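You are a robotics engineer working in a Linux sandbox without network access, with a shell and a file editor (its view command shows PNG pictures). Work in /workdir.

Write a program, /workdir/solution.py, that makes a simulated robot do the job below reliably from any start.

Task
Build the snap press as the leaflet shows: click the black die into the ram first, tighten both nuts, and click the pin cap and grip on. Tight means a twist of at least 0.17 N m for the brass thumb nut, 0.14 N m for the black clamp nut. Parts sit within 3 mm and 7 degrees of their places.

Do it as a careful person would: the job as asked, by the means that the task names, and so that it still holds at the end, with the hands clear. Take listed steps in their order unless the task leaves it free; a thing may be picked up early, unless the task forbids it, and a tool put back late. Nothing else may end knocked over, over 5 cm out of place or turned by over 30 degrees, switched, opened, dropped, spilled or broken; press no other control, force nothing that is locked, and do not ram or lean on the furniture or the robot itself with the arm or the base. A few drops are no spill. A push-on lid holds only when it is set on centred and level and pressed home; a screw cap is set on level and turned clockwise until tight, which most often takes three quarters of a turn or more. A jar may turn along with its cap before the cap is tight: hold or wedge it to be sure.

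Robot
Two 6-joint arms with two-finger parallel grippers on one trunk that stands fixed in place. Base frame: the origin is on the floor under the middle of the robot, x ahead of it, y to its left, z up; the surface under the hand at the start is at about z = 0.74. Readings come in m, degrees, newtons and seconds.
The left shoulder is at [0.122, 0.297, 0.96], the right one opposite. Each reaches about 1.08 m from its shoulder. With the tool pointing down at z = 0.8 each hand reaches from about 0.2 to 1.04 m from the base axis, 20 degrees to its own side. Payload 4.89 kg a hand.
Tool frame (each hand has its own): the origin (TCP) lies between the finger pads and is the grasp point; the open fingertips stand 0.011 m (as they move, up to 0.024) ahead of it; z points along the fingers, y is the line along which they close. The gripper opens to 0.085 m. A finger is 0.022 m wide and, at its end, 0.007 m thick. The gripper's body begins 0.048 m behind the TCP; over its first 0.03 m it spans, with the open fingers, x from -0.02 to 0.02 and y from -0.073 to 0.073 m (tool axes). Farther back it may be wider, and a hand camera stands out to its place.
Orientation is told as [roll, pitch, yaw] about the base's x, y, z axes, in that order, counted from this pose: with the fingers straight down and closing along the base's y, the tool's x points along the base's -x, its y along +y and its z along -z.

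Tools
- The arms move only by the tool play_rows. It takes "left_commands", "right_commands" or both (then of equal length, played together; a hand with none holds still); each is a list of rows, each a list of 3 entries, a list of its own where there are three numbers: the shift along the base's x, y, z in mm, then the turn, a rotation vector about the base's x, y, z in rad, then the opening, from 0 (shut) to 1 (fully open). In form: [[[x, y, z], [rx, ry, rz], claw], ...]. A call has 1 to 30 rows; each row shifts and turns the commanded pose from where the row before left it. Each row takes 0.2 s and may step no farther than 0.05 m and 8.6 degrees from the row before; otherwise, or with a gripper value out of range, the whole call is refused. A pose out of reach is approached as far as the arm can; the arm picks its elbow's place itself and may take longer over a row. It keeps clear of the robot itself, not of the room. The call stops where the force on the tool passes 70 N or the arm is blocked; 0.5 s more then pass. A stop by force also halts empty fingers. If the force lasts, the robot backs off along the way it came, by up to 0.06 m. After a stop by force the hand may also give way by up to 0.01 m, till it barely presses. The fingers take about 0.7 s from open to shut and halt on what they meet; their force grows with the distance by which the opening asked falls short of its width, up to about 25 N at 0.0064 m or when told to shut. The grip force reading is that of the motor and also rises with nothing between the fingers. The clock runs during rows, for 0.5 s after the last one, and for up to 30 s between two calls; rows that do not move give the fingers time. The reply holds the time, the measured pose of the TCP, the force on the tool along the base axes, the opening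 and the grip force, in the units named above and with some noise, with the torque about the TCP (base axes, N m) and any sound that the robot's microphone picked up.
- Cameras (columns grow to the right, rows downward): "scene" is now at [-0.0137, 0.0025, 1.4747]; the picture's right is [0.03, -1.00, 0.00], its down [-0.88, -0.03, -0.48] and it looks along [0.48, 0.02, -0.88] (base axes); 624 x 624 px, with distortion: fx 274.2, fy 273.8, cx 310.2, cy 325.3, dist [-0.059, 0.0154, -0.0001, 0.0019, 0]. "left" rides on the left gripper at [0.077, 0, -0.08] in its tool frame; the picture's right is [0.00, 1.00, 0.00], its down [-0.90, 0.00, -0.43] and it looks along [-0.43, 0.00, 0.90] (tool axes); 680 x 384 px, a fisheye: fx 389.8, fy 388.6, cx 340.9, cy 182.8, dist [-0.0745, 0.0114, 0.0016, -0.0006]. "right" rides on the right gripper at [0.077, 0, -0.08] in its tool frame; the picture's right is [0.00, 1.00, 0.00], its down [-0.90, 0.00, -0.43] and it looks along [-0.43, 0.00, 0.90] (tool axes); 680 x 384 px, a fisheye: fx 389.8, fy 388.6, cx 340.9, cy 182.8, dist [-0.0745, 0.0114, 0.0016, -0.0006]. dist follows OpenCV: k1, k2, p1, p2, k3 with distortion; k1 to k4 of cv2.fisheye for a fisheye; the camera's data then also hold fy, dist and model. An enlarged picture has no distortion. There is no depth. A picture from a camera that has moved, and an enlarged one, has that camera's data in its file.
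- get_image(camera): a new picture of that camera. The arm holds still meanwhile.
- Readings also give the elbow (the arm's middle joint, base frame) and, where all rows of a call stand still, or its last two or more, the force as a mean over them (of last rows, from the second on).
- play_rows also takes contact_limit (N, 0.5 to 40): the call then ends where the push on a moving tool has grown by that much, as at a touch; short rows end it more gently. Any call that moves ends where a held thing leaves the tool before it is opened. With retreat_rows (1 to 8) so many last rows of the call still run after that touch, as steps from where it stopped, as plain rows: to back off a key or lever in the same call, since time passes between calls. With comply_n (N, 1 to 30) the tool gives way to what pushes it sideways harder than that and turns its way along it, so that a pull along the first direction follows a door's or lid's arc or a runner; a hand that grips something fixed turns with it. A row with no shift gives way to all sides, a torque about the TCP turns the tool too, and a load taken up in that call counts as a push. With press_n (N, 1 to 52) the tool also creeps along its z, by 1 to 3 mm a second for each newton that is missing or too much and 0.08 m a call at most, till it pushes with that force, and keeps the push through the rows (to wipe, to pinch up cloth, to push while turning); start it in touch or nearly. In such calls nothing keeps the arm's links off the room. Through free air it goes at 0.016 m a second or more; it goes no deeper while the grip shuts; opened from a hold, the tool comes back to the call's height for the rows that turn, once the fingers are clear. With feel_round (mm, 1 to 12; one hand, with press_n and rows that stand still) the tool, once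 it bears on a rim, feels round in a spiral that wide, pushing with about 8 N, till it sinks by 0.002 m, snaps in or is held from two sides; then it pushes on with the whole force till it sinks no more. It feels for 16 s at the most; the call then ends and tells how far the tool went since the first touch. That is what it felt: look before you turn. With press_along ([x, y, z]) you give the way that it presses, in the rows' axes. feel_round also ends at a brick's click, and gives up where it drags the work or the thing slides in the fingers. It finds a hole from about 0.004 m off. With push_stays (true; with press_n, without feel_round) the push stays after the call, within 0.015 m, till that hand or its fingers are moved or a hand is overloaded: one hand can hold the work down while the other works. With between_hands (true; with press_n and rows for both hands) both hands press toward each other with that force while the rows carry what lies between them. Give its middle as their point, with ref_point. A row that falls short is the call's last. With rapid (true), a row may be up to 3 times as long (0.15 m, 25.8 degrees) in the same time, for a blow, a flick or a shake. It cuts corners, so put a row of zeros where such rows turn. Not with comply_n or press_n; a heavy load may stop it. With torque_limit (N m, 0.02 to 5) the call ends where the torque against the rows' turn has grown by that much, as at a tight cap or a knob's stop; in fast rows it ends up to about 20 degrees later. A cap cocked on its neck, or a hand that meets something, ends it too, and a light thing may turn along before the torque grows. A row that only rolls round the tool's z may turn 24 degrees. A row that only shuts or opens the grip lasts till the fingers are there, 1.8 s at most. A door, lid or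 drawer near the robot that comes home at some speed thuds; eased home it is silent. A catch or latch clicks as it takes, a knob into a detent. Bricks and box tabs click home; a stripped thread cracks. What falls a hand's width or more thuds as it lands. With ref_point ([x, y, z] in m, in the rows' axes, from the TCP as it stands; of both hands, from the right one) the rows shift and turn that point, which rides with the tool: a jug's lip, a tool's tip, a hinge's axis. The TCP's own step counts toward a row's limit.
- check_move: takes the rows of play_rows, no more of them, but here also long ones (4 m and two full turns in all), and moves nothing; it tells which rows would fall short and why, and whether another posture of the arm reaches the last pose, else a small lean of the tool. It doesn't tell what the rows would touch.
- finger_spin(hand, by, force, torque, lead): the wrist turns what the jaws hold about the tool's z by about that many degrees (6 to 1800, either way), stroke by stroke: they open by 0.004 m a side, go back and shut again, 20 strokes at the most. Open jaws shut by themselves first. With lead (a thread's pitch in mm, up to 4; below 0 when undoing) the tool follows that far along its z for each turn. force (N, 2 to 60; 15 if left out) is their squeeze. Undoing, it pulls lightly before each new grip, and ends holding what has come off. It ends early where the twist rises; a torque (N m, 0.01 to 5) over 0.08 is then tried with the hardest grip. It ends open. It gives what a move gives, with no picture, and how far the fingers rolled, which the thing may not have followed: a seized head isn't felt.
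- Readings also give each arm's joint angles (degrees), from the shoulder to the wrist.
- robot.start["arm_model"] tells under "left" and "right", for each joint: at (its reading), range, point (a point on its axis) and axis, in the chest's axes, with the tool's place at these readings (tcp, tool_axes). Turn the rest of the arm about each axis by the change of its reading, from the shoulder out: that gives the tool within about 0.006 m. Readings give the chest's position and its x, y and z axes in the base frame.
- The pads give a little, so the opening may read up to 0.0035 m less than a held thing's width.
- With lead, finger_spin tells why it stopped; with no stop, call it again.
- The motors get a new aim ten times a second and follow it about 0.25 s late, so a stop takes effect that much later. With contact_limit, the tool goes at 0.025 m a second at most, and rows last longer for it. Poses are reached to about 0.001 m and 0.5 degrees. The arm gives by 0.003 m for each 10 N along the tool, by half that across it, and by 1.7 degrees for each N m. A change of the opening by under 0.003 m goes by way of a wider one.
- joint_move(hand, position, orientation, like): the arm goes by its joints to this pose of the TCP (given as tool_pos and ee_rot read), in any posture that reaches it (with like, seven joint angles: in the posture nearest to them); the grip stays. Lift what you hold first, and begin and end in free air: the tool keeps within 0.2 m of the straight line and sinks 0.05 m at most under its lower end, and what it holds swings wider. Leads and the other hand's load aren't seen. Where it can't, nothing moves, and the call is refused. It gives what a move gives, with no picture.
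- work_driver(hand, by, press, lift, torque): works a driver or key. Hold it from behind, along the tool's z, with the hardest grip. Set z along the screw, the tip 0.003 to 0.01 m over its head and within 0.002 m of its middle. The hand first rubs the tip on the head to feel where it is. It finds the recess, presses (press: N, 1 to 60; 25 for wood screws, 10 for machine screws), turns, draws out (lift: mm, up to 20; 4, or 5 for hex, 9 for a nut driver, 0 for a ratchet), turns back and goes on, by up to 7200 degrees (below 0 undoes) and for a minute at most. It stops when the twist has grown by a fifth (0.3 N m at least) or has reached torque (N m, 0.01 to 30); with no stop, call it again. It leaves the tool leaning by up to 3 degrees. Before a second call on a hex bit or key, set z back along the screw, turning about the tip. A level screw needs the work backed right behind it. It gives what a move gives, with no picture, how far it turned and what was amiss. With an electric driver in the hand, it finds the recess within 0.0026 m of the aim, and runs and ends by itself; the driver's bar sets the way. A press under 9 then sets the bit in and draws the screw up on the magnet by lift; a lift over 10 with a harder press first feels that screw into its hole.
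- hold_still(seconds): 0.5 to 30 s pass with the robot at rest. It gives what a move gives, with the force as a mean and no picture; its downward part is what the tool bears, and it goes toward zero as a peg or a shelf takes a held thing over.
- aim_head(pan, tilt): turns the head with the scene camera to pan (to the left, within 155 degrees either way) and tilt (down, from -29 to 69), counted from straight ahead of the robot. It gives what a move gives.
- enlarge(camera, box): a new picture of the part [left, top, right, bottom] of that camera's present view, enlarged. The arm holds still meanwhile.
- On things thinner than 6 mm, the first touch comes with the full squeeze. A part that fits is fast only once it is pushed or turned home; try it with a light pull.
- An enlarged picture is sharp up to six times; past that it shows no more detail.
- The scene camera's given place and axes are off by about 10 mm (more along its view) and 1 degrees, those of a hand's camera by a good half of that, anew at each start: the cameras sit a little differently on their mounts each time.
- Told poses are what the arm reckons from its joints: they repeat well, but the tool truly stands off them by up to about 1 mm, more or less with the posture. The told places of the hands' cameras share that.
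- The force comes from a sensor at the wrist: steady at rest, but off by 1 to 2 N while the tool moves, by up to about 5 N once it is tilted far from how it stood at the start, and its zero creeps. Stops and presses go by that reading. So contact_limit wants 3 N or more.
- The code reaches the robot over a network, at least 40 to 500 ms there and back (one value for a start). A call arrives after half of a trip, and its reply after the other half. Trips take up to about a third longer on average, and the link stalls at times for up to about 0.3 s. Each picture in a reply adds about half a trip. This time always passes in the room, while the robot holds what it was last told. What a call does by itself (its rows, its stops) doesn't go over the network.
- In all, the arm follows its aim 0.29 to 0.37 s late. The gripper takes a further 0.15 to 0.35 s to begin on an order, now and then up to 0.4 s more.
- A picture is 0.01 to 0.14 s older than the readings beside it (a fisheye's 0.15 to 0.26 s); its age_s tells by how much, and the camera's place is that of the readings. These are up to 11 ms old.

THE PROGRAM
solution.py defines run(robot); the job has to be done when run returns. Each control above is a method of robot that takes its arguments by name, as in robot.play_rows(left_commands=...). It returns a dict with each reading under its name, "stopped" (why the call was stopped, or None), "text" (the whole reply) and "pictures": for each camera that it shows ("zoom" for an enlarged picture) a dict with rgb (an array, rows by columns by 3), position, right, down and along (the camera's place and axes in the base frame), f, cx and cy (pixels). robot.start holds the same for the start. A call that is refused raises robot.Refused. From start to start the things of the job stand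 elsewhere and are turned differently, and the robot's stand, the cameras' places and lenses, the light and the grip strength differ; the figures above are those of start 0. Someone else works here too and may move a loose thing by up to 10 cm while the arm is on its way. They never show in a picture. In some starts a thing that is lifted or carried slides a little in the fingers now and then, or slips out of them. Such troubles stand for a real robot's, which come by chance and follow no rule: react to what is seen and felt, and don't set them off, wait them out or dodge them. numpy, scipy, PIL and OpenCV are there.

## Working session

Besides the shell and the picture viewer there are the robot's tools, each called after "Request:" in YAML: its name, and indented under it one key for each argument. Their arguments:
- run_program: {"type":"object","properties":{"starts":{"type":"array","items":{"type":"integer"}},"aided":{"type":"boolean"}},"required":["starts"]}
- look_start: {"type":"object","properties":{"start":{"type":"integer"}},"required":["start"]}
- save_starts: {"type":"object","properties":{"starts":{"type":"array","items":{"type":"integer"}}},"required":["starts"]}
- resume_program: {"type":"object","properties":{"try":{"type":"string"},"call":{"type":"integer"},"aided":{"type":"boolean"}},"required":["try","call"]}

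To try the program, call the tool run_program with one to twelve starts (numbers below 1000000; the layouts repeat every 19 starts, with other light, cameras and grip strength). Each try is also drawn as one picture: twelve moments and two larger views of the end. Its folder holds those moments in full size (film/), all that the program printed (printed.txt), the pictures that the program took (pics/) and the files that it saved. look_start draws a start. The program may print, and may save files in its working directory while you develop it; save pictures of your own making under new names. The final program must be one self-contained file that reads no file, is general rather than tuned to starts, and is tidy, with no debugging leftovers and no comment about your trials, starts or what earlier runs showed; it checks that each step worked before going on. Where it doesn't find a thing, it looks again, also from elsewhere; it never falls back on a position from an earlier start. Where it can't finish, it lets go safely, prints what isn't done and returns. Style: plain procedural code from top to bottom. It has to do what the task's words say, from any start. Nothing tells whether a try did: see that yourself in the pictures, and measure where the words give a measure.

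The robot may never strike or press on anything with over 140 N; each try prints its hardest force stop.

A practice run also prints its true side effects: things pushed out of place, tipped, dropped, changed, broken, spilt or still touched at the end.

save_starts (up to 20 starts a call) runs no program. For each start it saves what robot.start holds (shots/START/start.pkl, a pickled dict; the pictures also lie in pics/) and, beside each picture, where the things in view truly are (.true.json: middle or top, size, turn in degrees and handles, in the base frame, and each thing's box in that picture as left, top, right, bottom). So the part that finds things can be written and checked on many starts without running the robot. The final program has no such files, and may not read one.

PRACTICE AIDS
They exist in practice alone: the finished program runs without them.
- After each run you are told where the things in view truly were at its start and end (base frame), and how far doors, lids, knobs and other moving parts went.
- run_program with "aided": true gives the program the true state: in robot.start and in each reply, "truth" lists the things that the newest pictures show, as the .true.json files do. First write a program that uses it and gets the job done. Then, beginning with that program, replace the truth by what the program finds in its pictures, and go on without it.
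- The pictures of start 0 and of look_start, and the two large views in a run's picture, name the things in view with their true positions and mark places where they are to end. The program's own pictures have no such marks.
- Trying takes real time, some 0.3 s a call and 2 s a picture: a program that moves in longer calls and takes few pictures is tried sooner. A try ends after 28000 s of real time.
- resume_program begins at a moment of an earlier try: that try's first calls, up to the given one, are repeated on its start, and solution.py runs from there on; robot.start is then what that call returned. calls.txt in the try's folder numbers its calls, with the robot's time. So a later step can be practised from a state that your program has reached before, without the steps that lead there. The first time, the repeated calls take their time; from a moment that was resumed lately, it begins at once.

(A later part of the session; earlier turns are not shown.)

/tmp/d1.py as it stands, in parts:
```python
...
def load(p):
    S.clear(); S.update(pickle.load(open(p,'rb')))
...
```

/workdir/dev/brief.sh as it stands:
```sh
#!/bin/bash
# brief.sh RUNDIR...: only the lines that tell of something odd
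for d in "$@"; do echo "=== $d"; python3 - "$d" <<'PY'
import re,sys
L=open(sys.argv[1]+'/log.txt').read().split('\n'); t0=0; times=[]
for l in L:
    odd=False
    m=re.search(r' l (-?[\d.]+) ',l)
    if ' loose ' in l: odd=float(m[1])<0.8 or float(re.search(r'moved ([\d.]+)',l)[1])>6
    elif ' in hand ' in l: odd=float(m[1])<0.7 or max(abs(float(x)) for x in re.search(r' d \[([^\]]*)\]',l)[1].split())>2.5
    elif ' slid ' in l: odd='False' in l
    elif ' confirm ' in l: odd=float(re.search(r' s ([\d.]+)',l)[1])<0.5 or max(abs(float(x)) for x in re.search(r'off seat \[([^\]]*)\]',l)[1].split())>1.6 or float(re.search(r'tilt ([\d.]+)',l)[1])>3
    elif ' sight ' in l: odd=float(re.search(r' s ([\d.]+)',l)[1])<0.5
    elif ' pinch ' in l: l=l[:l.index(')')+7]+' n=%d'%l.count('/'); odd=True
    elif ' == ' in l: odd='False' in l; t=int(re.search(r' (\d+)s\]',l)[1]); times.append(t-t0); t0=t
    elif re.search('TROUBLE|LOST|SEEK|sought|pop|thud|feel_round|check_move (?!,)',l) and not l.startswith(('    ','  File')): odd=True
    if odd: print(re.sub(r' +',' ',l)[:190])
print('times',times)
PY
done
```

Request:
run_program:
  starts: [0,1,2,5,6,7,9,10,13,18]

```text
start 0: the program ran to its end; ended at 681 s after 614 calls; force stops 0; side effects: sp head nut is still touched; picture: runs/044_start0/film.png
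truly, at the start (base frame, m): brass die middle [0.364, 0.365, 0.761], turned -71.0 degrees; edge guide middle [0.243, 0.252, 0.76], turned 70.0 degrees; press head middle [0.45, 0.092, 0.796], turned -89.0 degrees; return spring middle [0.412, 0.3, 0.763], turned -34.0 degrees; ram middle [0.375, 0.215, 0.785], turned -57.0 degrees; press lever middle [0.507, -0.232, 0.771], turned 0.0 degrees; pivot pin middle [0.407, -0.253, 0.767], turned -102.0 degrees; brass thumb nut middle [0.222, -0.019, 0.749], turned -101.0 degrees; black clamp nut middle [0.274, -0.227, 0.757], turned 47.0 degrees; black die middle [0.447, 0.361, 0.761], turned -169.0 degrees; lever grip middle [0.428, -0.386, 0.779], turned 121.0 degrees; pin cap middle [0.288, -0.036, 0.757], turned 54.0 degrees; snap press leaflet middle [0.707, -0.088, 0.873], turned -102.0 degrees; press frame middle [0.437, -0.05, 0.809], turned -90.0 degrees; snap press kit board middle [0.407, -0.05, 0.755], turned -90.0 degrees
truly, at the end (base frame, m): brass die middle [0.388, -0.05, 0.779], turned -116.0 degrees; edge guide middle [0.427, -0.05, 0.779], turned -90.0 degrees; press head middle [0.438, -0.05, 0.871], turned -90.0 degrees; return spring middle [0.412, 0.3, 0.763], turned -34.0 degrees; ram middle [0.376, 0.216, 0.785], turned -57.0 degrees; press lever middle [0.507, -0.232, 0.771], turned 0.0 degrees; pivot pin middle [0.407, -0.253, 0.767], turned -103.0 degrees; brass thumb nut middle [0.43, -0.092, 0.778], turned -155.0 degrees; black clamp nut middle [0.31, -0.286, 0.85], turned 48.0 degrees; black die middle [0.376, 0.216, 0.825], turned 161.0 degrees; lever grip middle [0.428, -0.386, 0.779], turned 121.0 degrees; pin cap middle [0.288, -0.036, 0.757], turned 54.0 degrees; snap press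 kit board middle [0.407, -0.05, 0.755], turned -90.0 degrees; press frame middle [0.437, -0.05, 0.809], turned -90.0 degrees; snap press leaflet middle [0.707, -0.088, 0.873], turned -102.0 degrees
The thumb nut takes a twist of 0.36 N m.
TROUBLE 264 the left hand finds no clear way
TROUBLE 273 the left hand finds no clear way
TROUBLE 434 not found: clamp nut
TROUBLE 443 the left hand finds no clear way
TROUBLE 604 not found: clamp nut
TROUBLE 613 the left hand finds no clear way
Not done: screw the clamp nut on; tighten the clamp nut; stand the spring on the head; put the ram through the spring; pin the lever to the head; click the cap on the pin; click the grip on the lever.

start 1: the program ran to its end; ended at 1466 s after 628 calls; force stops 0; side effects: none; picture: runs/044_start1/film.png
truly, at the start (base frame, m): brass die middle [0.558, 0.378, 0.761], turned -156.0 degrees; edge guide middle [0.533, 0.138, 0.763], turned 45.0 degrees; press head middle [0.68, 0.265, 0.793], turned -133.0 degrees; return spring middle [0.456, 0.314, 0.763], turned -83.0 degrees; ram middle [0.465, 0.239, 0.785], turned 61.0 degrees; press lever middle [0.607, -0.232, 0.771], turned 0.0 degrees; pivot pin middle [0.507, -0.253, 0.767], turned -101.0 degrees; brass thumb nut middle [0.333, -0.405, 0.749], turned -124.0 degrees; black clamp nut middle [0.608, -0.355, 0.757], turned -21.0 degrees; black die middle [0.386, 0.344, 0.761], turned -14.0 degrees; lever grip middle [0.325, -0.304, 0.77], turned 0.0 degrees; pin cap middle [0.554, -0.265, 0.757], turned 138.0 degrees; press frame middle [0.537, -0.05, 0.809], turned -90.0 degrees; snap press kit board middle [0.507, -0.05, 0.755], turned -90.0 degrees; snap press leaflet middle [0.795, -0.05,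 0.873], turned -86.0 degrees
truly, at the end (base frame, m): brass die middle [0.489, -0.05, 0.779], turned 155.0 degrees; edge guide middle [0.53, -0.049, 0.779], turned -90.0 degrees; press head middle [0.539, -0.049, 0.871], turned -90.0 degrees; return spring middle [0.488, -0.049, 0.871], turned -65.0 degrees; ram middle [0.526, 0.249, 0.785], turned 65.0 degrees; press lever middle [0.608, -0.232, 0.771], turned 0.0 degrees; pivot pin middle [0.508, -0.253, 0.767], turned -103.0 degrees; brass thumb nut middle [0.532, -0.091, 0.778], turned -116.0 degrees; black clamp nut middle [0.589, -0.05, 0.868], turned 63.0 degrees; black die middle [0.488, -0.049, 0.803], turned 154.0 degrees; lever grip middle [0.325, -0.304, 0.77], turned 0.0 degrees; pin cap middle [0.555, -0.265, 0.757], turned 138.0 degrees
The thumb nut takes a twist of 0.38 N m.
The clamp nut takes a twist of 0.38 N m.
TROUBLE 387 the black die came unlatched on its way in
TROUBLE 547 not found: black die
TROUBLE 627 not found: black die
Not done: put the ram through the spring; pin the lever to the head; click the cap on the pin; click the grip on the lever.

start 2: the program ran to its end; ended at 951 s after 379 calls; force stops 0; side effects: none; picture: runs/044_start2/film.png
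truly, at the start (base frame, m): brass die middle [0.424, -0.032, 0.761], turned -7.0 degrees; edge guide middle [0.389, 0.091, 0.759], turned 70.0 degrees; press head middle [0.5, 0.351, 0.794], turned 64.0 degrees; return spring middle [0.466, -0.06, 0.763], turned 12.0 degrees; ram middle [0.479, 0.2, 0.785], turned 12.0 degrees; press lever middle [0.657, -0.282, 0.771], turned 0.0 degrees; pivot pin middle [0.557, -0.303, 0.767], turned -103.0 degrees; brass thumb nut middle [0.584, -0.245, 0.757], turned -55.0 degrees; black clamp nut middle [0.627, -0.467, 0.757], turned 100.0 degrees; black die middle [0.587, -0.206, 0.761], turned -170.0 degrees; lever grip middle [0.614, -0.359, 0.779], turned 140.0 degrees; pin cap middle [0.48, -0.507, 0.757], turned -90.0 degrees; press frame middle [0.587, -0.1, 0.809], turned -90.0 degrees; snap press kit board middle [0.557, -0.1, 0.755], turned -90.0 degrees; snap press leaflet middle [0.831, -0.046, 0.873], turned -89.0 degrees
truly, at the end (base frame, m): brass die middle [0.538, -0.101, 0.779], turned 7.0 degrees; edge guide middle [0.578, -0.101, 0.779], turned -90.0 degrees; press head middle [0.588, -0.1, 0.87], turned -90.0 degrees; return spring middle [0.537, -0.101, 0.871], turned -10.0 degrees; ram middle [0.538, -0.101, 0.859], turned 117.0 degrees; press lever middle [0.657, -0.282, 0.771], turned 0.0 degrees; pivot pin middle [0.557, -0.303, 0.767], turned -103.0 degrees; brass thumb nut middle [0.581, -0.143, 0.778], turned -62.0 degrees; black clamp nut middle [0.638, -0.101, 0.868], turned -179.0 degrees; black die middle [0.539, -0.101, 0.82], turned -46.0 degrees; lever grip middle [0.615, -0.359, 0.779], turned 140.0 degrees; pin cap middle [0.481, -0.507, 0.757], turned -90.0 degrees
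The thumb nut takes a twist of 0.38 N m.
The clamp nut takes a twist of 0.29 N m.
TROUBLE 375 no hand can take the pin to its place
TROUBLE 378 no hand can take the pin to its place
TROUBLE 378 no hand can take the pin to its place
Not done: pin the lever to the head; click the cap on the pin; click the grip on the lever.

start 5: the program ran to its end; ended at 1235 s after 557 calls; force stops 0; side effects: none; picture: runs/044_start5/film.png
truly, at the start (base frame, m): brass die middle [0.64, -0.236, 0.761], turned 140.0 degrees; edge guide middle [0.577, 0.263, 0.763], turned 137.0 degrees; press head middle [0.437, -0.009, 0.793], turned 43.0 degrees; return spring middle [0.718, 0.25, 0.763], turned -144.0 degrees; ram middle [0.549, 0.158, 0.785], turned 54.0 degrees; press lever middle [0.707, -0.282, 0.771], turned 0.0 degrees; pivot pin middle [0.607, -0.303, 0.767], turned -103.0 degrees; brass thumb nut middle [0.438, -0.131, 0.749], turned -18.0 degrees; black clamp nut middle [0.697, -0.398, 0.757], turned -96.0 degrees; black die middle [0.542, -0.192, 0.761], turned -131.0 degrees; lever grip middle [0.55, -0.48, 0.779], turned 31.0 degrees; pin cap middle [0.646, -0.293, 0.757], turned -158.0 degrees; press frame middle [0.637, -0.1, 0.809], turned -90.0 degrees; snap press kit board middle [0.607, -0.1, 0.755], turned -90.0 degrees; snap press leaflet middle [0.915, -0.118, 0.873], turned -83.0 degrees
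truly, at the end (base frame, m): brass die middle [0.588, -0.099, 0.779], turned 158.0 degrees; edge guide middle [0.629, -0.099, 0.779], turned -90.0 degrees; press head middle [0.638, -0.099, 0.87], turned -90.0 degrees; return spring middle [0.587, -0.099, 0.871], turned -158.0 degrees; ram middle [0.587, -0.099, 0.859], turned 83.0 degrees; press lever middle [0.553, -0.1, 0.902], turned -90.0 degrees; pivot pin middle [0.625, -0.102, 0.905], turned -145.0 degrees; brass thumb nut middle [0.631, -0.141, 0.778], turned -35.0 degrees; black clamp nut middle [0.688, -0.099, 0.868], turned -74.0 degrees; black die middle [0.589, -0.099, 0.82], turned -120.0 degrees; lever grip middle [0.47, -0.101, 0.898], turned 91.0 degrees; pin cap middle [0.625, -0.077, 0.905], turned 180.0 degrees
The thumb nut takes a twist of 0.37 N m.
The clamp nut takes a twist of 0.36 N m.
The snap press is built.

start 6: the program ran to its end; ended at 1840 s after 876 calls; force stops 0; side effects: none; picture: runs/044_start6/film.png
truly, at the start (base frame, m): brass die middle [0.253, -0.014, 0.752], turned 80.0 degrees; edge guide middle [0.359, 0.448, 0.763], turned 126.0 degrees; press head middle [0.426, 0.195, 0.796], turned -135.0 degrees; return spring middle [0.311, 0.111, 0.763], turned -162.0 degrees; ram middle [0.218, 0.248, 0.776], turned 157.0 degrees; press lever middle [0.507, -0.132, 0.771], turned 0.0 degrees; pivot pin middle [0.407, -0.153, 0.767], turned -103.0 degrees; brass thumb nut middle [0.437, -0.071, 0.757], turned 138.0 degrees; black clamp nut middle [0.412, -0.278, 0.757], turned 58.0 degrees; black die middle [0.506, 0.346, 0.761], turned -86.0 degrees; lever grip middle [0.447, -0.41, 0.752], turned 179.0 degrees; pin cap middle [0.313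, -0.216, 0.757], turned 139.0 degrees; snap press leaflet middle [0.717, 0.063, 0.873], turned -100.0 degrees; press frame middle [0.437, 0.05, 0.809], turned -90.0 degrees
truly, at the end (base frame, m): brass die middle [0.388, 0.034, 0.779], turned 41.0 degrees; edge guide middle [0.428, 0.034, 0.779], turned -89.0 degrees; press head middle [0.438, 0.034, 0.871], turned -89.0 degrees; return spring middle [0.386, 0.033, 0.871], turned 126.0 degrees; ram middle [0.387, 0.033, 0.859], turned 56.0 degrees; press lever middle [0.352, 0.03, 0.902], turned -87.0 degrees; pivot pin middle [0.425, 0.021, 0.904], turned -7.0 degrees; brass thumb nut middle [0.432, -0.007, 0.778], turned 105.0 degrees; black clamp nut middle [0.488, 0.035, 0.868], turned 111.0 degrees; black die middle [0.388, 0.034, 0.82], turned -12.0 degrees; lever grip middle [0.447, -0.415, 0.752], turned -180.0 degrees; pin cap middle [0.424, 0.337, 0.759], turned 150.0 degrees
The thumb nut takes a twist of 0.36 N m.
The clamp nut takes a twist of 0.35 N m.
LOST cap 11.2
TROUBLE 533 the left hand finds no clear way
TROUBLE 707 the cap does not go into its place
TROUBLE 861 the cap does not go into its place
Not done: click the cap on the pin; click the grip on the lever.

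start 7: the program ran to its end; ended at 145 s after 71 calls; force stops 0; side effects: none; picture: runs/044_start7/film.png
truly, at the start (base frame, m): brass die middle [0.689, 0.125, 0.752], turned -86.0 degrees; edge guide middle [0.519, 0.336, 0.763], turned 93.0 degrees; press head middle [0.592, 0.51, 0.792], turned 120.0 degrees; return spring middle [0.396, 0.117, 0.763], turned -147.0 degrees; ram middle [0.481, 0.231, 0.785], turned -86.0 degrees; press lever middle [0.607, -0.132, 0.771], turned 0.0 degrees; pivot pin middle [0.507, -0.153, 0.767], turned -103.0 degrees; brass thumb nut middle [0.531, -0.23, 0.757], turned -54.0 degrees; black clamp nut middle [0.468, -0.331, 0.757], turned 50.0 degrees; black die middle [0.593, 0.147, 0.761], turned -55.0 degrees; lever grip middle [0.466, -0.068, 0.779], turned -139.0 degrees; pin cap middle [0.553, -0.273, 0.757], turned 179.0 degrees; press frame middle [0.537, 0.05, 0.809], turned -90.0 degrees; snap press kit board middle [0.507, 0.05, 0.755], turned -90.0 degrees; snap press leaflet middle [0.802, 0.088, 0.873], turned -83.0 degrees
truly, at the end (base frame, m): brass die middle [0.689, 0.125, 0.752], turned -86.0 degrees; edge guide middle [0.52, 0.336, 0.763], turned 92.0 degrees; press head middle [0.592, 0.51, 0.792], turned 120.0 degrees; return spring middle [0.396, 0.117, 0.763], turned -147.0 degrees; ram middle [0.482, 0.231, 0.785], turned -86.0 degrees; press lever middle [0.607, -0.132, 0.771], turned 0.0 degrees; pivot pin middle [0.507, -0.153, 0.767], turned -103.0 degrees; brass thumb nut middle [0.531, -0.23, 0.757], turned -54.0 degrees; black clamp nut middle [0.468, -0.331, 0.757], turned 50.0 degrees; black die middle [0.482, 0.231, 0.825], turned -35.0 degrees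; lever grip middle [0.466, -0.068, 0.779], turned -139.0 degrees; pin cap middle [0.553, -0.273, 0.757], turned 179.0 degrees
TROUBLE 68 no hand can take the brass die to its place
TROUBLE 70 no hand can take the brass die to its place
TROUBLE 70 no hand can take the brass die to its place
Not done: put the brass die in the anvil; lay the edge guide over the studs; screw the thumb nut on; tighten the thumb nut; put the head on the column; screw the clamp nut on; tighten the clamp nut; stand the spring on the head; put the ram through the spring; pin the lever to the head; click the cap on the pin; click the grip on the lever.

start 9: the program ran to its end; ended at 1638 s after 663 calls; force stops 0; side effects: none; picture: runs/044_start9/film.png
truly, at the start (base frame, m): brass die middle [0.505, 0.179, 0.761], turned -56.0 degrees; edge guide middle [0.294, 0.429, 0.76], turned -162.0 degrees; press head middle [0.577, 0.475, 0.796], turned 120.0 degrees; return spring middle [0.276, 0.202, 0.754], turned -176.0 degrees; ram middle [0.277, 0.349, 0.776], turned 153.0 degrees; press lever middle [0.557, -0.132, 0.771], turned 0.0 degrees; pivot pin middle [0.457, -0.153, 0.767], turned -103.0 degrees; brass thumb nut middle [0.582, -0.312, 0.757], turned -176.0 degrees; black clamp nut middle [0.74, -0.225, 0.749], turned -147.0 degrees; black die middle [0.519, 0.327, 0.761], turned 153.0 degrees; lever grip middle [0.468, -0.435, 0.77], turned 92.0 degrees; pin cap middle [0.283, -0.088, 0.748], turned -112.0 degrees; press frame middle [0.487, 0.05, 0.809], turned -90.0 degrees; snap press leaflet middle [0.755, 0.098, 0.873], turned -83.0 degrees; snap press kit board middle [0.457, 0.05, 0.755], turned -90.0 degrees
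truly, at the end (base frame, m): brass die middle [0.439, 0.051, 0.779], turned -72.0 degrees; edge guide middle [0.48, 0.05, 0.779], turned -90.0 degrees; press head middle [0.489, 0.051, 0.87], turned -90.0 degrees; return spring middle [0.438, 0.051, 0.871], turned -134.0 degrees; ram middle [0.438, 0.051, 0.859], turned 75.0 degrees; press lever middle [0.403, 0.05, 0.902], turned -89.0 degrees; pivot pin middle [0.475, 0.048, 0.905], turned -153.0 degrees; brass thumb nut middle [0.482, 0.009, 0.778], turned -179.0 degrees; black clamp nut middle [0.539, 0.051, 0.868], turned -91.0 degrees; black die middle [0.44, 0.051, 0.82], turned 82.0 degrees; lever grip middle [0.321, 0.049, 0.898], turned 90.0 degrees; pin cap middle [0.475, 0.074, 0.905], turned -180.0 degrees
TROUBLE 177 the edge guide does not go into its place
The thumb nut takes a twist of 0.37 N m.
The clamp nut takes a twist of 0.32 N m.
The snap press is built.

start 10: the program ran to its end; ended at 1574 s after 653 calls; force stops 0; side effects: none; picture: runs/044_start10/film.png
truly, at the start (base frame, m): brass die middle [0.393, -0.081, 0.761], turned 148.0 degrees; edge guide middle [0.448, 0.4, 0.76], turned 22.0 degrees; press head middle [0.387, 0.223, 0.796], turned -105.0 degrees; return spring middle [0.69, 0.24, 0.754], turned -132.0 degrees; ram middle [0.594, 0.427, 0.751], turned 178.0 degrees; press lever middle [0.607, -0.232, 0.771], turned 0.0 degrees; pivot pin middle [0.507, -0.253, 0.767], turned -103.0 degrees; brass thumb nut middle [0.331, -0.185, 0.749], turned -38.0 degrees; black clamp nut middle [0.665, -0.523, 0.749], turned 138.0 degrees; black die middle [0.311, 0.325, 0.748], turned 125.0 degrees; lever grip middle [0.445, -0.46, 0.779],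 turned -158.0 degrees; pin cap middle [0.536, -0.201, 0.757], turned -164.0 degrees; press frame middle [0.537, -0.05, 0.809], turned -90.0 degrees; snap press kit board middle [0.507, -0.05, 0.755], turned -90.0 degrees; snap press leaflet middle [0.82, -0.019, 0.873], turned -91.0 degrees
truly, at the end (base frame, m): brass die middle [0.488, -0.05, 0.779], turned 161.0 degrees; edge guide middle [0.529, -0.05, 0.779], turned -90.0 degrees; press head middle [0.539, -0.05, 0.87], turned -90.0 degrees; return spring middle [0.487, -0.05, 0.871], turned -148.0 degrees; ram middle [0.488, -0.05, 0.859], turned 60.0 degrees; press lever middle [0.453, -0.051, 0.902], turned -89.0 degrees; pivot pin middle [0.525, -0.053, 0.905], turned -168.0 degrees; brass thumb nut middle [0.531, -0.092, 0.778], turned -65.0 degrees; black clamp nut middle [0.588, -0.05, 0.868], turned -134.0 degrees; black die middle [0.489, -0.05, 0.82], turned 87.0 degrees; lever grip middle [0.37, -0.051, 0.898], turned -90.0 degrees; pin cap middle [0.525, -0.027, 0.905], turned -180.0 degrees
The thumb nut takes a twist of 0.40 N m.
The clamp nut takes a twist of 0.30 N m.
TROUBLE 371 a latch came undone as the ram with die was set down
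The snap press is built.

start 13: the program ran to its end; ended at 1133 s after 514 calls; force stops 0; side effects: none; picture: runs/044_start13/film.png
truly, at the start (base frame, m): brass die middle [0.332, 0.18, 0.761], turned -112.0 degrees; edge guide middle [0.435, 0.056, 0.763], turned -7.0 degrees; press head middle [0.62, 0.271, 0.793], turned -27.0 degrees; return spring middle [0.422, 0.158, 0.763], turned 58.0 degrees; ram middle [0.469, 0.186, 0.785], turned 75.0 degrees; press lever middle [0.557, -0.232, 0.771], turned 0.0 degrees; pivot pin middle [0.457, -0.253, 0.767], turned -103.0 degrees; brass thumb nut middle [0.427, -0.465, 0.757], turned 56.0 degrees; black clamp nut middle [0.291, -0.041, 0.749], turned -67.0 degrees; black die middle [0.484, 0.39, 0.752], turned -3.0 degrees; lever grip middle [0.59, -0.452, 0.779], turned -88.0 degrees; pin cap middle [0.406, -0.162, 0.757], turned 174.0 degrees; snap press leaflet middle [0.756, -0.07, 0.873], turned -83.0 degrees; press frame middle [0.487, -0.05, 0.809], turned -90.0 degrees; snap press kit board middle [0.457, -0.05, 0.755], turned -90.0 degrees
truly, at the end (base frame, m): brass die middle [0.438, -0.049, 0.779], turned -140.0 degrees; edge guide middle [0.478, -0.049, 0.779], turned -90.0 degrees; press head middle [0.488, -0.049, 0.87], turned -90.0 degrees; return spring middle [0.436, -0.049, 0.871], turned 47.0 degrees; ram middle [0.437, -0.049, 0.859], turned 60.0 degrees; press lever middle [0.403, -0.049, 0.902], turned -90.0 degrees; pivot pin middle [0.475, -0.052, 0.905], turned -147.0 degrees; brass thumb nut middle [0.481, -0.091, 0.778], turned 56.0 degrees; black clamp nut middle [0.538, -0.049, 0.868], turned -17.0 degrees; black die middle [0.438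, -0.049, 0.82], turned 144.0 degrees; lever grip middle [0.32, -0.049, 0.898], turned -93.0 degrees; pin cap middle [0.474, -0.027, 0.905], turned 4.0 degrees
The thumb nut takes a twist of 0.40 N m.
The clamp nut takes a twist of 0.31 N m.
The snap press is built.

start 18: the program ran to its end; ended at 133 s after 66 calls; force stops 0; side effects: none; picture: runs/044_start18/film.png
truly, at the start (base frame, m): brass die middle [0.51, 0.076, 0.758], turned -61.0 degrees; edge guide middle [0.428, 0.037, 0.763], turned 103.0 degrees; press head middle [0.622, 0.202, 0.796], turned -86.0 degrees; return spring middle [0.609, 0.355, 0.754], turned -136.0 degrees; ram middle [0.623, 0.003, 0.785], turned -147.0 degrees; press lever middle [0.657, -0.282, 0.771], turned 0.0 degrees; pivot pin middle [0.557, -0.303, 0.767], turned -103.0 degrees; brass thumb nut middle [0.374, -0.334, 0.749], turned 45.0 degrees; black clamp nut middle [0.6, -0.54, 0.752], turned -101.0 degrees; black die middle [0.703, 0.083, 0.752], turned 41.0 degrees; lever grip middle [0.433, -0.257, 0.779], turned 78.0 degrees; pin cap middle [0.381, -0.275, 0.748], turned -31.0 degrees; press frame middle [0.587, -0.1, 0.809], turned -90.0 degrees; snap press kit board middle [0.557, -0.1, 0.755], turned -90.0 degrees; snap press leaflet middle [0.848, -0.103, 0.873], turned -95.0 degrees
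truly, at the end (base frame, m): brass die middle [0.51, 0.076, 0.758], turned -61.0 degrees; edge guide middle [0.428, 0.037, 0.763], turned 103.0 degrees; press head middle [0.622, 0.202, 0.796], turned -86.0 degrees; return spring middle [0.609, 0.355, 0.754], turned -136.0 degrees; ram middle [0.623, 0.003, 0.785], turned -147.0 degrees; press lever middle [0.657, -0.282, 0.771], turned 0.0 degrees; pivot pin middle [0.557, -0.303, 0.767], turned -103.0 degrees; brass thumb nut middle [0.374, -0.334, 0.749], turned 45.0 degrees; black clamp nut middle [0.6, -0.54, 0.752], turned -101.0 degrees; black die middle [0.727, -0.008, 0.748], turned 3.0 degrees; lever grip middle [0.433, -0.257, 0.779], turned 78.0 degrees; pin cap middle [0.381, -0.275, 0.748], turned -31.0 degrees
TROUBLE 62 no hand can take the black die to its place
TROUBLE 65 no hand can take the black die to its place
TROUBLE 65 no hand can take the black die to its place
Not done: click the black die into the ram; put the brass die in the anvil; lay the edge guide over the studs; screw the thumb nut on; tighten the thumb nut; put the head on the column; screw the clamp nut on; tighten the clamp nut; stand the spring on the head; put the ram through the spring; pin the lever to the head; click the cap on the pin; click the grip on the lever.
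```

```bash
cd /workdir; sort -k2 -n /tmp/mon2.txt | tail -1; dev/brief.sh runs/044_start{0,1,2} | grep -v 'moved [6-9]\.\|pinch' | awk '!/check_move/ || c++<6' | cut -c1-200
```

```text
bash: line 172: setsid: command not found
=== runs/044_start0
 [225 539s] check_move left hand would fall short: row 10, 11, 12, 13 (row 10: the arm would meet the other arm; short by 0.027 m and 0.0 degrees; another posture of the arm reaches the last
 [226 539s] check_move left hand would fall short: row 12, 13, 14, 15, 16 (row 12: the arm would meet the other arm; short by 0.009 m and 0.0 degrees; another posture of the arm reaches the 
 [227 539s] check_move left hand would fall short: row 14, 15, 16, 17, 18 (row 14: the arm would meet the other arm; short by 0.012 m and 0.0 degrees; another posture of the arm reaches the 
 [229 542s] check_move left hand would fall short: row 8 (row 8: the arm would meet the other arm; short by 0.007 m and 2.0 degrees; another posture of the arm reaches the last pose)
 [230 542s] check_move left hand would fall short: row 10 (row 10: the arm would meet the other arm; short by 0.012 m and 3.0 degrees; another posture of the arm reaches the last pose)
 [231 542s] check_move left hand would fall short: row 11 (row 11: the arm would meet the other arm; short by 0.017 m and 4.0 degrees; another posture of the arm reaches the last pose)
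 [243 558s] loose clamp nut v44 l 0.97 moved 68.7 [ 37.15 -57.72 -0.03] at [-128.09 -234.82 0.02] tilt 0.1
TROUBLE 264 the left hand finds no clear way
TROUBLE 273 the left hand finds no clear way
 [273 573s] SEEK ['clamp nut']
TROUBLE 434 not found: clamp nut
TROUBLE 443 the left hand finds no clear way
 [443 626s] SEEK ['clamp nut']
TROUBLE 604 not found: clamp nut
TROUBLE 613 the left hand finds no clear way
 [614 681s] == 7 screw the clamp nut on False
times [89, 32, 41, 40, 236, 51, 50, 142]
=== runs/044_start1
 [69 136s] loose brass die v22 l 1.17 moved 12.1 [-3.84 -7.23 8.62] at [ 23.91 425.74 0.16] tilt 0.0
 [86 169s] confirm brass die v27 s 0.83 n 206 [-49.55 -2.65 19.04] off seat [ 0.5 -2.66 1.04] tilt 0.1 yaw -30.0
 [243 614s] confirm head v46 s 0.75 n 298 [-49.19 -1.56 75.14] off seat [ 0.66 -1.69 0.49] tilt 0.4 yaw -0.1
 [345 875s] confirm spring v56 s 0.84 n 144 [-50.75 -1.24 107.52] off seat [-1.88 0.41 -2.2 ] tilt 0.3 yaw -14.9
 [383 962s] play_rows left {'press_n': 8, 'press_along': [0.0071, 0.0048, -1.0], 'feel_round': 3} at [-63.91 7.78 151.83] F [ 0.36 -0.26 1.72] M [ 0.07 0. -0.06] op 25.6 {'the left tool went
 [384 979s] play_rows left {'press_n': 8, 'press_along': [0.0071, 0.0048, -1.0], 'feel_round': 3} at [-65.51 9.19 150.43] F [-0.24 -1.5 5.4 ] M [ 0.13 0.02 -0.05] op 25.6 {'the left tool wen
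TROUBLE 387 the black die came unlatched on its way in
 [415 1043s] in hand ram with die v68 l 0.71 mid [14.07 -0.03 22.95] d [11.86 -0.03 3.08] [ 0.07 41.24 0.07] op 16.0 Fz -2.3 tool [-0.18 -0.34 -0.14]
 [433 1073s] loose ram with die v71 l 0.72 moved 99.9 [ -9.04 4.77 -23.57] at [ -1.07 302.18 13.7 ] tilt 94.1
 [444 1090s] in hand ram with die v74 l 0.64 mid [-7.04 -0.16 12.84] d [-9.88 -0.16 -6.62] [-0.21 20.02 -0.16] op 16.0 Fz -2.5 tool [-0.55 -0.07 0.1 ]
 [447 1095s] in hand ram with die v75 l 0.74 mid [-6.7 -0.32 15.39] d [ 0.35 -0.16 2.56] [-0.12 0.59 -0.1 ] op 16.0 Fz -1.6 tool [ 0.84 0.1 -0.17]
 [465 1132s] SEEK ['black die']
TROUBLE 547 not found: black die
 [547 1302s] SEEK ['black die']
TROUBLE 627 not found: black die
 [628 1466s] == 10 put the ram through the spring False
times [98, 34, 39, 53, 283, 53, 56, 161, 55, 45, 589]
=== runs/044_start2
TROUBLE 375 no hand can take the pin to its place
TROUBLE 378 no hand can take the pin to its place
TROUBLE 378 no hand can take the pin to its place
 [379 951s] == 11 pin the lever to the head False
times [87, 38, 48, 49, 208, 50, 58, 162, 46, 35, 102, 68]
```

```bash
cd /workdir; python3 - <<'EOF'
import pickle,numpy as np
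np.set_printoptions(precision=3,suppress=True)
s=pickle.load(open('shots/0/start.pkl','rb'))
for h in('left','right'):
    m=s['arm_model'][h]
    for k in range(7): print(h,m['at'][k],m['range'][k],np.array(m['point'][k]),np.array(m['axis'][k]))
    print(m['tcp'])
S=pickle.load(open('runs/044_start0/trouble264.state','rb')); print(S['arm']); r=S['reading']; print({k:r[k] for k in r if 'joint' in k or 'elbow' in k or 'pos' in k or 'rot' in k})
EOF
sed -n '/== 6/,/TROUBLE 264/p' runs/044_start0/log.txt | cut -c1-250 | grep -v 'row 1[0-9], 1'
```

```text
left -26.78 [-170.0, 170.0] [0.06 0.42 0.  ] [ 0.  0. -1.]
left 1.37 [-95.0, 112.0] [0.122 0.297 0.   ] [-0.451  0.893  0.   ]
left 0.0 [0.0, 0.0] [0.122 0.297 0.   ] [0. 0. 0.]
left 104.47 [2.0, 164.0] [0.072 0.418 0.425] [-0.451  0.893  0.   ]
left 105.93 [-66.0, 273.0] [0.409 0.588 0.318] [ 0.451 -0.893  0.   ]
left 89.99 [-170.0, 170.0] [0.466 0.475 0.318] [0.893 0.451 0.002]
left -26.77 [-175.0, 175.0] [0.556 0.52  0.218] [-0.001 -0.001  1.   ]
[0.5557, 0.52, 0.076]
right 24.28 [-170.0, 170.0] [ 0.06 -0.42  0.  ] [0. 0. 1.]
right 15.92 [-95.0, 112.0] [ 0.003 -0.294  0.   ] [-0.411  0.912  0.   ]
right 0.0 [0.0, 0.0] [ 0.003 -0.294  0.   ] [0. 0. 0.]
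right 79.11 [2.0, 164.0] [ 0.163 -0.366  0.409] [-0.411  0.912  0.   ]
right 95.11 [-66.0, 273.0] [ 0.519 -0.205  0.374] [ 0.411 -0.912  0.   ]
right 89.94 [-170.0, 170.0] [ 0.467 -0.089  0.374] [-0.912 -0.411 -0.001]
right 24.34 [-175.0, 175.0] [ 0.558 -0.048  0.275] [ 0.001  0.002 -1.   ]
[0.5585, -0.0479, 0.1324]
{'left': {'base': array([ 60.2, 420. , 959.8]), 'aside': np.float64(133.93333000000004), 'upper': np.float64(425.0288614871741), 'fore': np.float64(392.0310809869723), 'wrist': np.float64(100.0780027447284), 'tool': np.float64(242.04354000000004)}, 'right': {'base': array([  60.2, -420. ,  959.8]), 'aside': np.float64(133.97544), 'upper': np.float64(425.0122911143272), 'fore': np.float64(391.9896565187219), 'wrist': np.float64(100.05898753768707), 'tool': np.float64(242.04866000000004)}}
{'left_tool_pos': [0.3102, -0.2864, 0.8693], 'left_ee_rot': [0.1, 0.0, -58.8], 'left_joint angles': [60.2, 41.7, 0.0, 73.4, 115.1, 90.1, 1.4], 'left_elbow': [0.194, 0.171, 1.2779], 'right_tool_pos': [0.3398, -0.6801, 1.0899], 'right_ee_rot': [0.2, -0.2, 0.1], 'right_joint angles': [-63.6, -18.2, 0.0, 112.9, 94.5, 89.8, -63.7], 'right_elbow': [0.0069, -0.2978, 1.3639], "left joints allow a turn about the tool's z of": [0.0, 0.0], 'chest position': [0.0002, 0.0, 0.9598]}
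  [224 539s] == 6 put the head on the column True
  [224 539s] plan clamp nut (2.4, [('left', 3), ('left', 0)]) 0.1s
  [229 542s] check_move left hand would fall short: row 8 (row 8: the arm would meet the other arm; short by 0.007 m and 2.0 degrees; another posture of the arm reaches the last pose)
  [230 542s] check_move left hand would fall short: row 10 (row 10: the arm would meet the other arm; short by 0.012 m and 3.0 degrees; another posture of the arm reaches the last pose)
  [231 542s] check_move left hand would fall short: row 11 (row 11: the arm would meet the other arm; short by 0.017 m and 4.0 degrees; another posture of the arm reaches the last pose)
  [236 549s] loose clamp nut v42 l 0.88 moved 2.6 [-2.06  0.23 -0.38] at [-164.9  -176.86    0.05] tilt 0.0
  [243 558s] loose clamp nut v44 l 0.97 moved 68.7 [ 37.15 -57.72  -0.03] at [-128.09 -234.82    0.02] tilt 0.1
  [243 558s] plan clamp nut (3.2, [('left', 0), ('left', 0)]) 0.1s
  [246 562s] loose clamp nut v45 l 0.92 moved 0.5 [-0.45  0.16  0.02] at [-128.55 -234.64    0.05] tilt 0.0
  [251 570s] in hand clamp nut v46 l 0.98 mid [ 0.14 -0.89 17.32] d [ 0.26 -0.89 -0.12] [-0.07 -0.77  0.  ] op 31.9 Fz 0.2 tool [-0.44 -0.11  0.05]
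  [251 570s] vantage clamp nut [20.4  28.44  0.  ] tool z [-0.01 -0.01 -1.  ] x [-0.58 -0.81  0.01]
  [252 570s] check_move left hand would fall short: row 2, 3, 4, 5 (row 2: the arm would meet the other arm; short by 0.008 m and 0.0 degrees; another posture of the arm reaches the last pose)
  [253 570s] check_move left hand would fall short: row 2, 3, 4, 5, 6, 7 (row 2: the arm would meet the other arm; short by 0.007 m and 0.0 degrees; another posture of the arm reaches the last pose)
  [254 570s] check_move left hand would fall short: row 2, 3, 4, 5, 6, 7, 8 (row 2: the arm would meet the other arm; short by 0.004 m and 0.0 degrees; another posture of the arm reaches the last pose)
  [256 573s] check_move left hand would fall short: row 1, 2, 3 (row 1: the arm would meet the other arm; short by 0.022 m and 0.0 degrees; another posture of the arm reaches the last pose)
  [257 573s] check_move left hand would fall short: row 1, 2, 3, 4 (row 1: the arm would meet the other arm; short by 0.022 m and 0.0 degrees; another posture of the arm reaches the last pose)
  [258 573s] check_move left hand would fall short: row 1, 2, 3, 4, 5 (row 1: the arm would meet the other arm; short by 0.029 m and 0.0 degrees; another posture of the arm reaches the last pose)
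  [259 573s] check_move left hand would fall short: row 1, 2, 3, 4, 5 (row 1: the arm would meet the other arm; short by 0.027 m and 0.0 degrees; another posture of the arm reaches the last pose)
  [260 573s] check_move left hand would fall short: row 1, 2, 3, 4, 5, 6 (row 1: the arm would meet the other arm; short by 0.026 m and 0.0 degrees; another posture of the arm reaches the last pose)
  [261 573s] check_move left hand would fall short: row 1, 2, 3, 4, 5, 6, 7 (row 1: the arm would meet the other arm; short by 0.025 m and 0.0 degrees; another posture of the arm reaches the last pose)
  [262 573s] check_move left hand would fall short: row 1, 2, 3, 4, 5, 6, 7, 8 (row 1: the arm would meet the other arm; short by 0.028 m and 0.0 degrees; another posture of the arm reaches the last pose)
  [263 573s] check_move left hand would fall short: row 1, 2, 3, 4, 5, 6, 7, 8 (row 1: the arm would meet the other arm; short by 0.027 m and 0.0 degrees; another posture of the arm reaches the last pose)
  [264 573s] check_move left hand would fall short: row 1, 2, 3, 4, 5, 6, 7, 8 (row 1: the arm would meet the other arm; short by 0.027 m and 0.0 degrees; another posture of the arm reaches the last pose)
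TROUBLE 264 the left hand finds no clear way
```

View /workdir/runs/044_start0/film/11_681s.png

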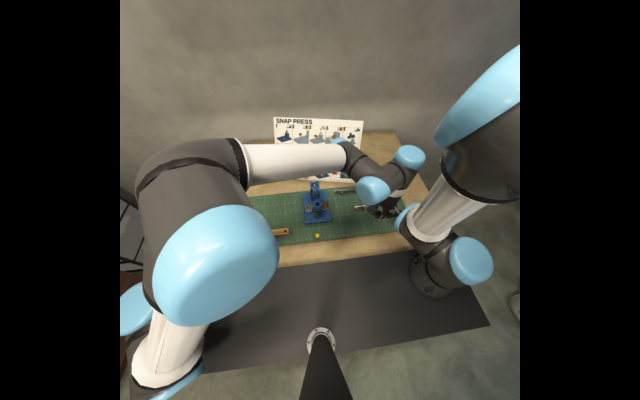

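```bash
cd /workdir; sed -n '/== 8/,/TROUBLE 387/p' runs/044_start1/log.txt | sed 's/  */ /g' | cut -c1-420; echo; for s in 044_start5 044_start9 044_start13 043_start8 043_start4 044_start10 044_start2 044_start6 043_start12; do echo $s; sed -n '/== 9/,/== 10/p' runs/$s/log.txt | grep 'sight\|contact_limit.: \(8\|11\)\|press_n\|confirm\|slid' | sed 's/  */ /g' | cut -c1-150; done
```

```text
 [323 832s] == 8 tighten the clamp nut True
 [323 832s] plan spring (0.4, [('left', 0), ('left', 0)]) 0.2s
 [329 847s] loose spring v52 l 1.16 moved 4.4 [ 2.91 -3.25 -0.01] at [-77.66 361.48 -0.59] tilt 0.0
 [334 856s] in hand spring v53 l 1.20 mid [-0.36 -1.08 20.9 ] d [-0.37 -1.08 0.48] [-0.21 -0.45 -0. ] op 23.9 Fz -1.2 tool [-0.35 0.19 -0.01]
 [334 856s] vantage spring [0. 0. 0.] tool z [-0. 0. -1.] x [-0.97 0.26 0. ]
 [337 862s] in hand spring v54 l 1.27 mid [-0.49 -1.28 20.75] d [-0.13 -0.21 -0.16] [-0.05 -0.67 0. ] op 23.9 Fz -0.6 tool [-0.03 0.11 0.22]
 [338 862s] sight head v55 s 0.60 n 130 d seat [0.61 0.01 0.09] [ 0.04 0.07 -0.08]
 [342 871s] play_rows left {'contact_limit': 4} at [-49.35 -0.58 142.03] F [ 0.1 0.7 -0.3] M [-0.1 0. 0.01] op 23.9 {}
 [342 871s] slid spring True off [-0.65 -0.09 -2.14] origin [-49.46 -1.76 107.58] load [-0.08 0.27 -0.08]
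 [345 875s] confirm spring v56 s 0.84 n 144 [-50.75 -1.24 107.52] off seat [-1.88 0.41 -2.2 ] tilt 0.3 yaw -14.9
 [346 877s] == 9 stand the spring on the head True
 [346 877s] plan ram with die (11.2, [('left', 60), ('left', 34), ('left', 41), ('left', 45)]) 7.0s
 [349 889s] loose ram with die v57 l 1.06 moved 1.7 [ 1.34 0.54 -0.59] at [-68.6 288.32 -0.54] tilt 0.3
 [354 898s] in hand ram with die v58 l 0.93 mid [ 3.34 -1.59 19.37] d [-0.21 -1.59 -0.46] [-0.75 0.46 -1.31] op 16.0 Fz -2.5 tool [ 0.5 -0.15 0.07]
 [357 903s] in hand ram with die v59 l 1.02 mid [ 2.98 -1.45 19.97] d [-0.36 0.14 0.6 ] [-0.33 -0.25 -0.57] op 16.0 Fz -2.1 tool [-0.22 -0.09 0.18]
 [365 916s] loose ram with die v60 l 1.06 moved 4.1 [ 1.26 2.2 -1.83] at [ 42.37 190.29 14.29] tilt 94.3
 [365 916s] plan ram with die (4.7, [('left', 41), ('left', 45)]) 2.1s
 [368 923s] loose ram with die v61 l 1.03 moved 1.1 [-0.44 0.55 -0.39] at [ 42.08 190.63 13.73] tilt 94.0
 [373 932s] in hand ram with die v62 l 1.19 mid [17.57 -1.09 40.31] d [-1.23 -1.09 -0.14] [-0.36 0.29 0.38] op 25.6 Fz -2.3 tool [ 0.48 -0.33 0.34]
 [373 932s] vantage ram with die [-7.92 56.46 -0.14] tool z [ 0.62 -0.36 -0.7 ] x [-0.61 0.35 -0.71]
 [376 940s] in hand ram with die v63 l 0.92 mid [17.25 -1.04 40.65] d [-0.32 0.05 0.34] [-0.14 0.13 0.14] op 25.6 Fz -1.8 tool [-0.84 0.4 0.69]
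 [377 940s] sight head v64 s 0.60 n 161 d seat [-0.7 -0.25 -0.07] [ 0.06 -0.09 -0.18]
 [381 948s] play_rows left {'contact_limit': 8} at [-63.72 7.48 230.03] F [ 0.9 -0.5 0.6] M [ 0.08 0.01 -0.06] op 25.6 {'stopped': 'stopped in row 7 (left hand): the force on the too'}
 [382 950s] play_rows left {'contact_limit': 11.2} at [-62.91 7.68 228.33] F [ 1.1 -0.7 -2.7] M [ 0.09 0.01 -0.04] op 25.6 {'stopped': 'stopped in row 7 (left hand): the force on the too'}
 [383 962s] play_rows left {'press_n': 8, 'press_along': [0.0071, 0.0048, -1.0], 'feel_round': 3} at [-63.91 7.78 151.83] F [ 0.36 -0.26 1.72] M [ 0.07 0. -0.06] op 25.6 {'the left tool went since the first touch': '[-0.0004, 0.0002, -0.0688]', 'heard': 'pop'}
 [384 979s] play_rows left {'press_n': 8, 'press_along': [0.0071, 0.0048, -1.0], 'feel_round': 3} at [-65.51 9.19 150.43] F [-0.24 -1.5 5.4 ] M [ 0.13 0.02 -0.05] op 25.6 {'the left tool went since the first touch': '[-0.0014, 0.0013, -0.0014]'}
 [386 982s] slid ram with die True off [-1.67 1.82 -0.43] origin [-51.39 -0.23 147.42] load [ 0.38 -0.99 2.25]
TROUBLE 387 the black die came unlatched on its way in

044_start5
 [356 853s] sight head v59 s 0.81 n 189 d seat [ 0.15 0.22 -0.17] [ 0.04 -0.11 -0.01]
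 [360 865s] play_rows left {'contact_limit': 8} at [-63.55 6. 187.89] F [-0.8 4.2 0.8] M [-0.32 0.19 -0.36] op 25.6 {}
 [361 872s] play_rows left {'contact_limit': 8} at [-63.05 6.3 150.49] F [-0.6 4.8 5.9] M [-0.41 0.16 -0.39] op 25.6 {}
 [364 876s] slid ram with die True off [-0.03 -0.39 -0.77] origin [-49.89 -0.01 146.06] load [ 0.61 -0.23 2.1 ]
 [367 879s] confirm ram with die v60 s 0.86 n 155 [-49.85 0.14 146.2 ] off seat [ 0.35 -0.29 -0.62] tilt 0.5 yaw 150.1
044_start9
 [470 1213s] sight head v84 s 0.78 n 158 d seat [0.34 0.28 0.02] [-0.24 -0.05 -0.23]
 [474 1228s] play_rows right {'contact_limit': 8} at [-63.38 -8.23 188.4 ] F [-1.8 1.3 -0.3] M [-0.22 -0.12 -0.19] op 25.6 {}
 [475 1234s] play_rows right {'contact_limit': 8} at [-63.38 -8.23 152.3 ] F [-1.4 1.5 1.9] M [-0.17 -0.16 -0.17] op 25.6 {'stopped': 'stopped in row 
 [476 1236s] slid ram with die True off [0.03 0.32 1.39] origin [-49.19 0.28 147.21] load [ 0.38 -0.32 0. ]
 [479 1239s] confirm ram with die v85 s 0.85 n 154 [-49.55 -0.23 146.17] off seat [ 0.04 -0.11 0.36] tilt 0.6 yaw -149.8
044_start13
 [357 815s] sight head v59 s 0.66 n 176 d seat [ 0.34 -0.05 -0.04] [ 0.16 -0.12 -0.03]
 [361 828s] play_rows left {'contact_limit': 8} at [-66.11 8.83 189.45] F [ 0.1 0.5 -2.8] M [-0.17 -0.35 0.07] op 25.6 {}
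 [362 834s] play_rows left {'contact_limit': 8} at [-65.21 8.83 151.75] F [2.8 0.7 4.3] M [-0.22 -0.23 -0.03] op 25.6 {}
 [365 838s] slid ram with die True off [ 0.43 -0.59 0.02] origin [-49.2 -0.13 146.55] load [0.57 0.2 0.57]
 [368 841s] confirm ram with die v60 s 0.88 n 150 [-49.58 0.38 146.36] off seat [ 0.44 -0.17 -0.17] tilt 0.6 yaw 150.2
043_start8
 [378 867s] sight head v63 s 0.64 n 163 d seat [-0.51 -2.64 -0.02] [-0.06 0. 0.48]
 [381 878s] play_rows left {'contact_limit': 8} at [-65.81 4.52 189.22] F [ 0.8 1.4 -1.9] M [-0.04 0.11 -0.08] op 25.5 {}
 [382 884s] play_rows left {'contact_limit': 8} at [-65.11 4.61 151.62] F [0.6 2.8 2.3] M [-0.03 -0.04 -0.11] op 25.5 {}
 [384 887s] slid ram with die True off [-1.22 0.99 -0.66] origin [-51.46 -0.64 145.87] load [0.95 0.53 1.21]
 [387 890s] confirm ram with die v64 s 0.80 n 149 [-51.95 -0.7 145.95] off seat [-1.74 0.82 -0.58] tilt 0.2 yaw 164.3
043_start4
 [430 924s] sight head v81 s 0.54 n 149 d seat [-0.89 -0.02 -0.24] [ 0.14 -0.17 -0.25]
 [434 936s] play_rows left {'contact_limit': 8} at [-63.14 8.41 188.23] F [-0.6 5.6 -2.4] M [-0.68 -0.1 -0.44] op 25.6 {}
 [435 942s] play_rows left {'contact_limit': 8} at [-62.54 8.7 150.13] F [-0.7 5.9 2. ] M [-0.7 -0.18 -0.48] op 25.6 {}
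 [438 946s] slid ram with die True off [ 0.47 0.63 -0.85] origin [-50.37 2.18 146.6 ] load [ 0.34 -1.41 0.19]
 [441 949s] confirm ram with die v82 s 0.86 n 154 [-50.67 1.95 146.64] off seat [ 0.57 0.21 -0.8 ] tilt 0.7 yaw 150.1
044_start10
 hand = install("ram with die", lambda *place: slide_in(*place, 8, 4))
 [410 1040s] slid black die True off [ 0.38 0.37 -0.65] origin [-120.7 -145.07 62.4 ] load [ 0.16 -0.22 0.15]
 [413 1044s] confirm black die v70 s 0.93 n 86 [-120.56 -145.55 62.98] off seat [ 0.52 -0.12 -0.07] tilt 0.1 yaw -0.1
 [452 1131s] sight head v78 s 0.75 n 170 d seat [-0.58 0.07 -0.15] [-0.03 -0.1 0.07]
 [456 1146s] play_rows left {'contact_limit': 8} at [-63.96 7.31 190.83] F [ 0.8 -0.1 0.6] M [0.22 0.35 0. ] op 25.5 {}
 [457 1152s] play_rows left {'contact_limit': 8} at [-63.66 8.11 153.13] F [0.3 0.5 5.3] M [ 0.16 0.24 -0.01] op 25.5 {}
 [460 1157s] slid ram with die True off [-0.79 0.14 -0.14] origin [-51.77 -0.55 146.59] load [ 2.29 0.15 -0.02]
 [463 1160s] confirm ram with die v79 s 0.86 n 153 [-51.26 -0.61 146.64] off seat [ 0.1 -0.05 -0.08] tilt 0.6 yaw 150.0
044_start2
 [363 856s] sight head v59 s 0.85 n 162 d seat [ 0.42 -0.05 0.02] [-0.01 -0.05 -0.19]
 [367 868s] play_rows left {'contact_limit': 8} at [-63.35 4.45 187.93] F [-0.1 0.7 -2.6] M [-0.09 -0.06 -0.05] op 25.6 {}
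 [368 875s] play_rows left {'contact_limit': 8} at [-62.65 4.75 149.73] F [-1. 1.6 2.8] M [-0.09 -0.13 -0.06] op 25.6 {}
 [371 879s] slid ram with die True off [-0.22 -0.06 -0.43] origin [-49.97 -0.4 146.03] load [0.76 0.1 0.41]
 [374 882s] confirm ram with die v60 s 0.85 n 143 [-50.17 -0.65 146.28] off seat [-0.11 -0.33 -0.18] tilt 0.5 yaw 157.4
044_start6
 [387 951s] sight head v68 s 0.76 n 177 d seat [ 0.55 -0.31 -0.02] [-0.12 -0.05 -0.13]
 [391 965s] play_rows right {'contact_limit': 8} at [-63.29 -8.22 188.31] F [-1.9 -0.6 -0.2] M [-0.07 -0.31 -0.11] op 25.6 {}
 [392 971s] play_rows right {'contact_limit': 8} at [-63.09 -8.32 151.11] F [-2.2 -0.6 5.6] M [-0.06 -0.34 -0.12] op 25.6 {}
 [394 974s] slid ram with die True off [-0.14 0.21 -0.84] origin [-50.05 -1.78 146.19] load [1.07 0.06 1.53]
 [397 977s] confirm ram with die v69 s 0.83 n 156 [-50.35 -1.88 146.16] off seat [ 0.15 0.16 -0.86] tilt 0.9 yaw -150.1
043_start12
 [371 858s] sight head v68 s 0.87 n 150 d seat [-0.96 0.62 -0.09] [0.1 0. 0.09]
 [375 871s] play_rows right {'contact_limit': 8} at [-64.09 -2.94 187.23] F [-3. 1.7 -1.9] M [-0.22 -0.3 -0.2 ] op 26.0 {}
 [376 877s] play_rows right {'contact_limit': 8} at [-63.99 -3.14 150.83] F [-2.5 0.9 0.3] M [-0.28 -0.38 -0.21] op 26.0 {'stopped': 'stopped in row 2
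 [377 878s] slid ram with die True off [-0.08 -0.34 0.29] origin [-50.61 0.86 146.79] load [ 0.15 -0.45 0.03]
 [380 882s] confirm ram with die v69 s 0.88 n 153 [-51.24 1.05 146.43] off seat [-0.41 -0.12 -0.06] tilt 0.5 yaw -165.2
```

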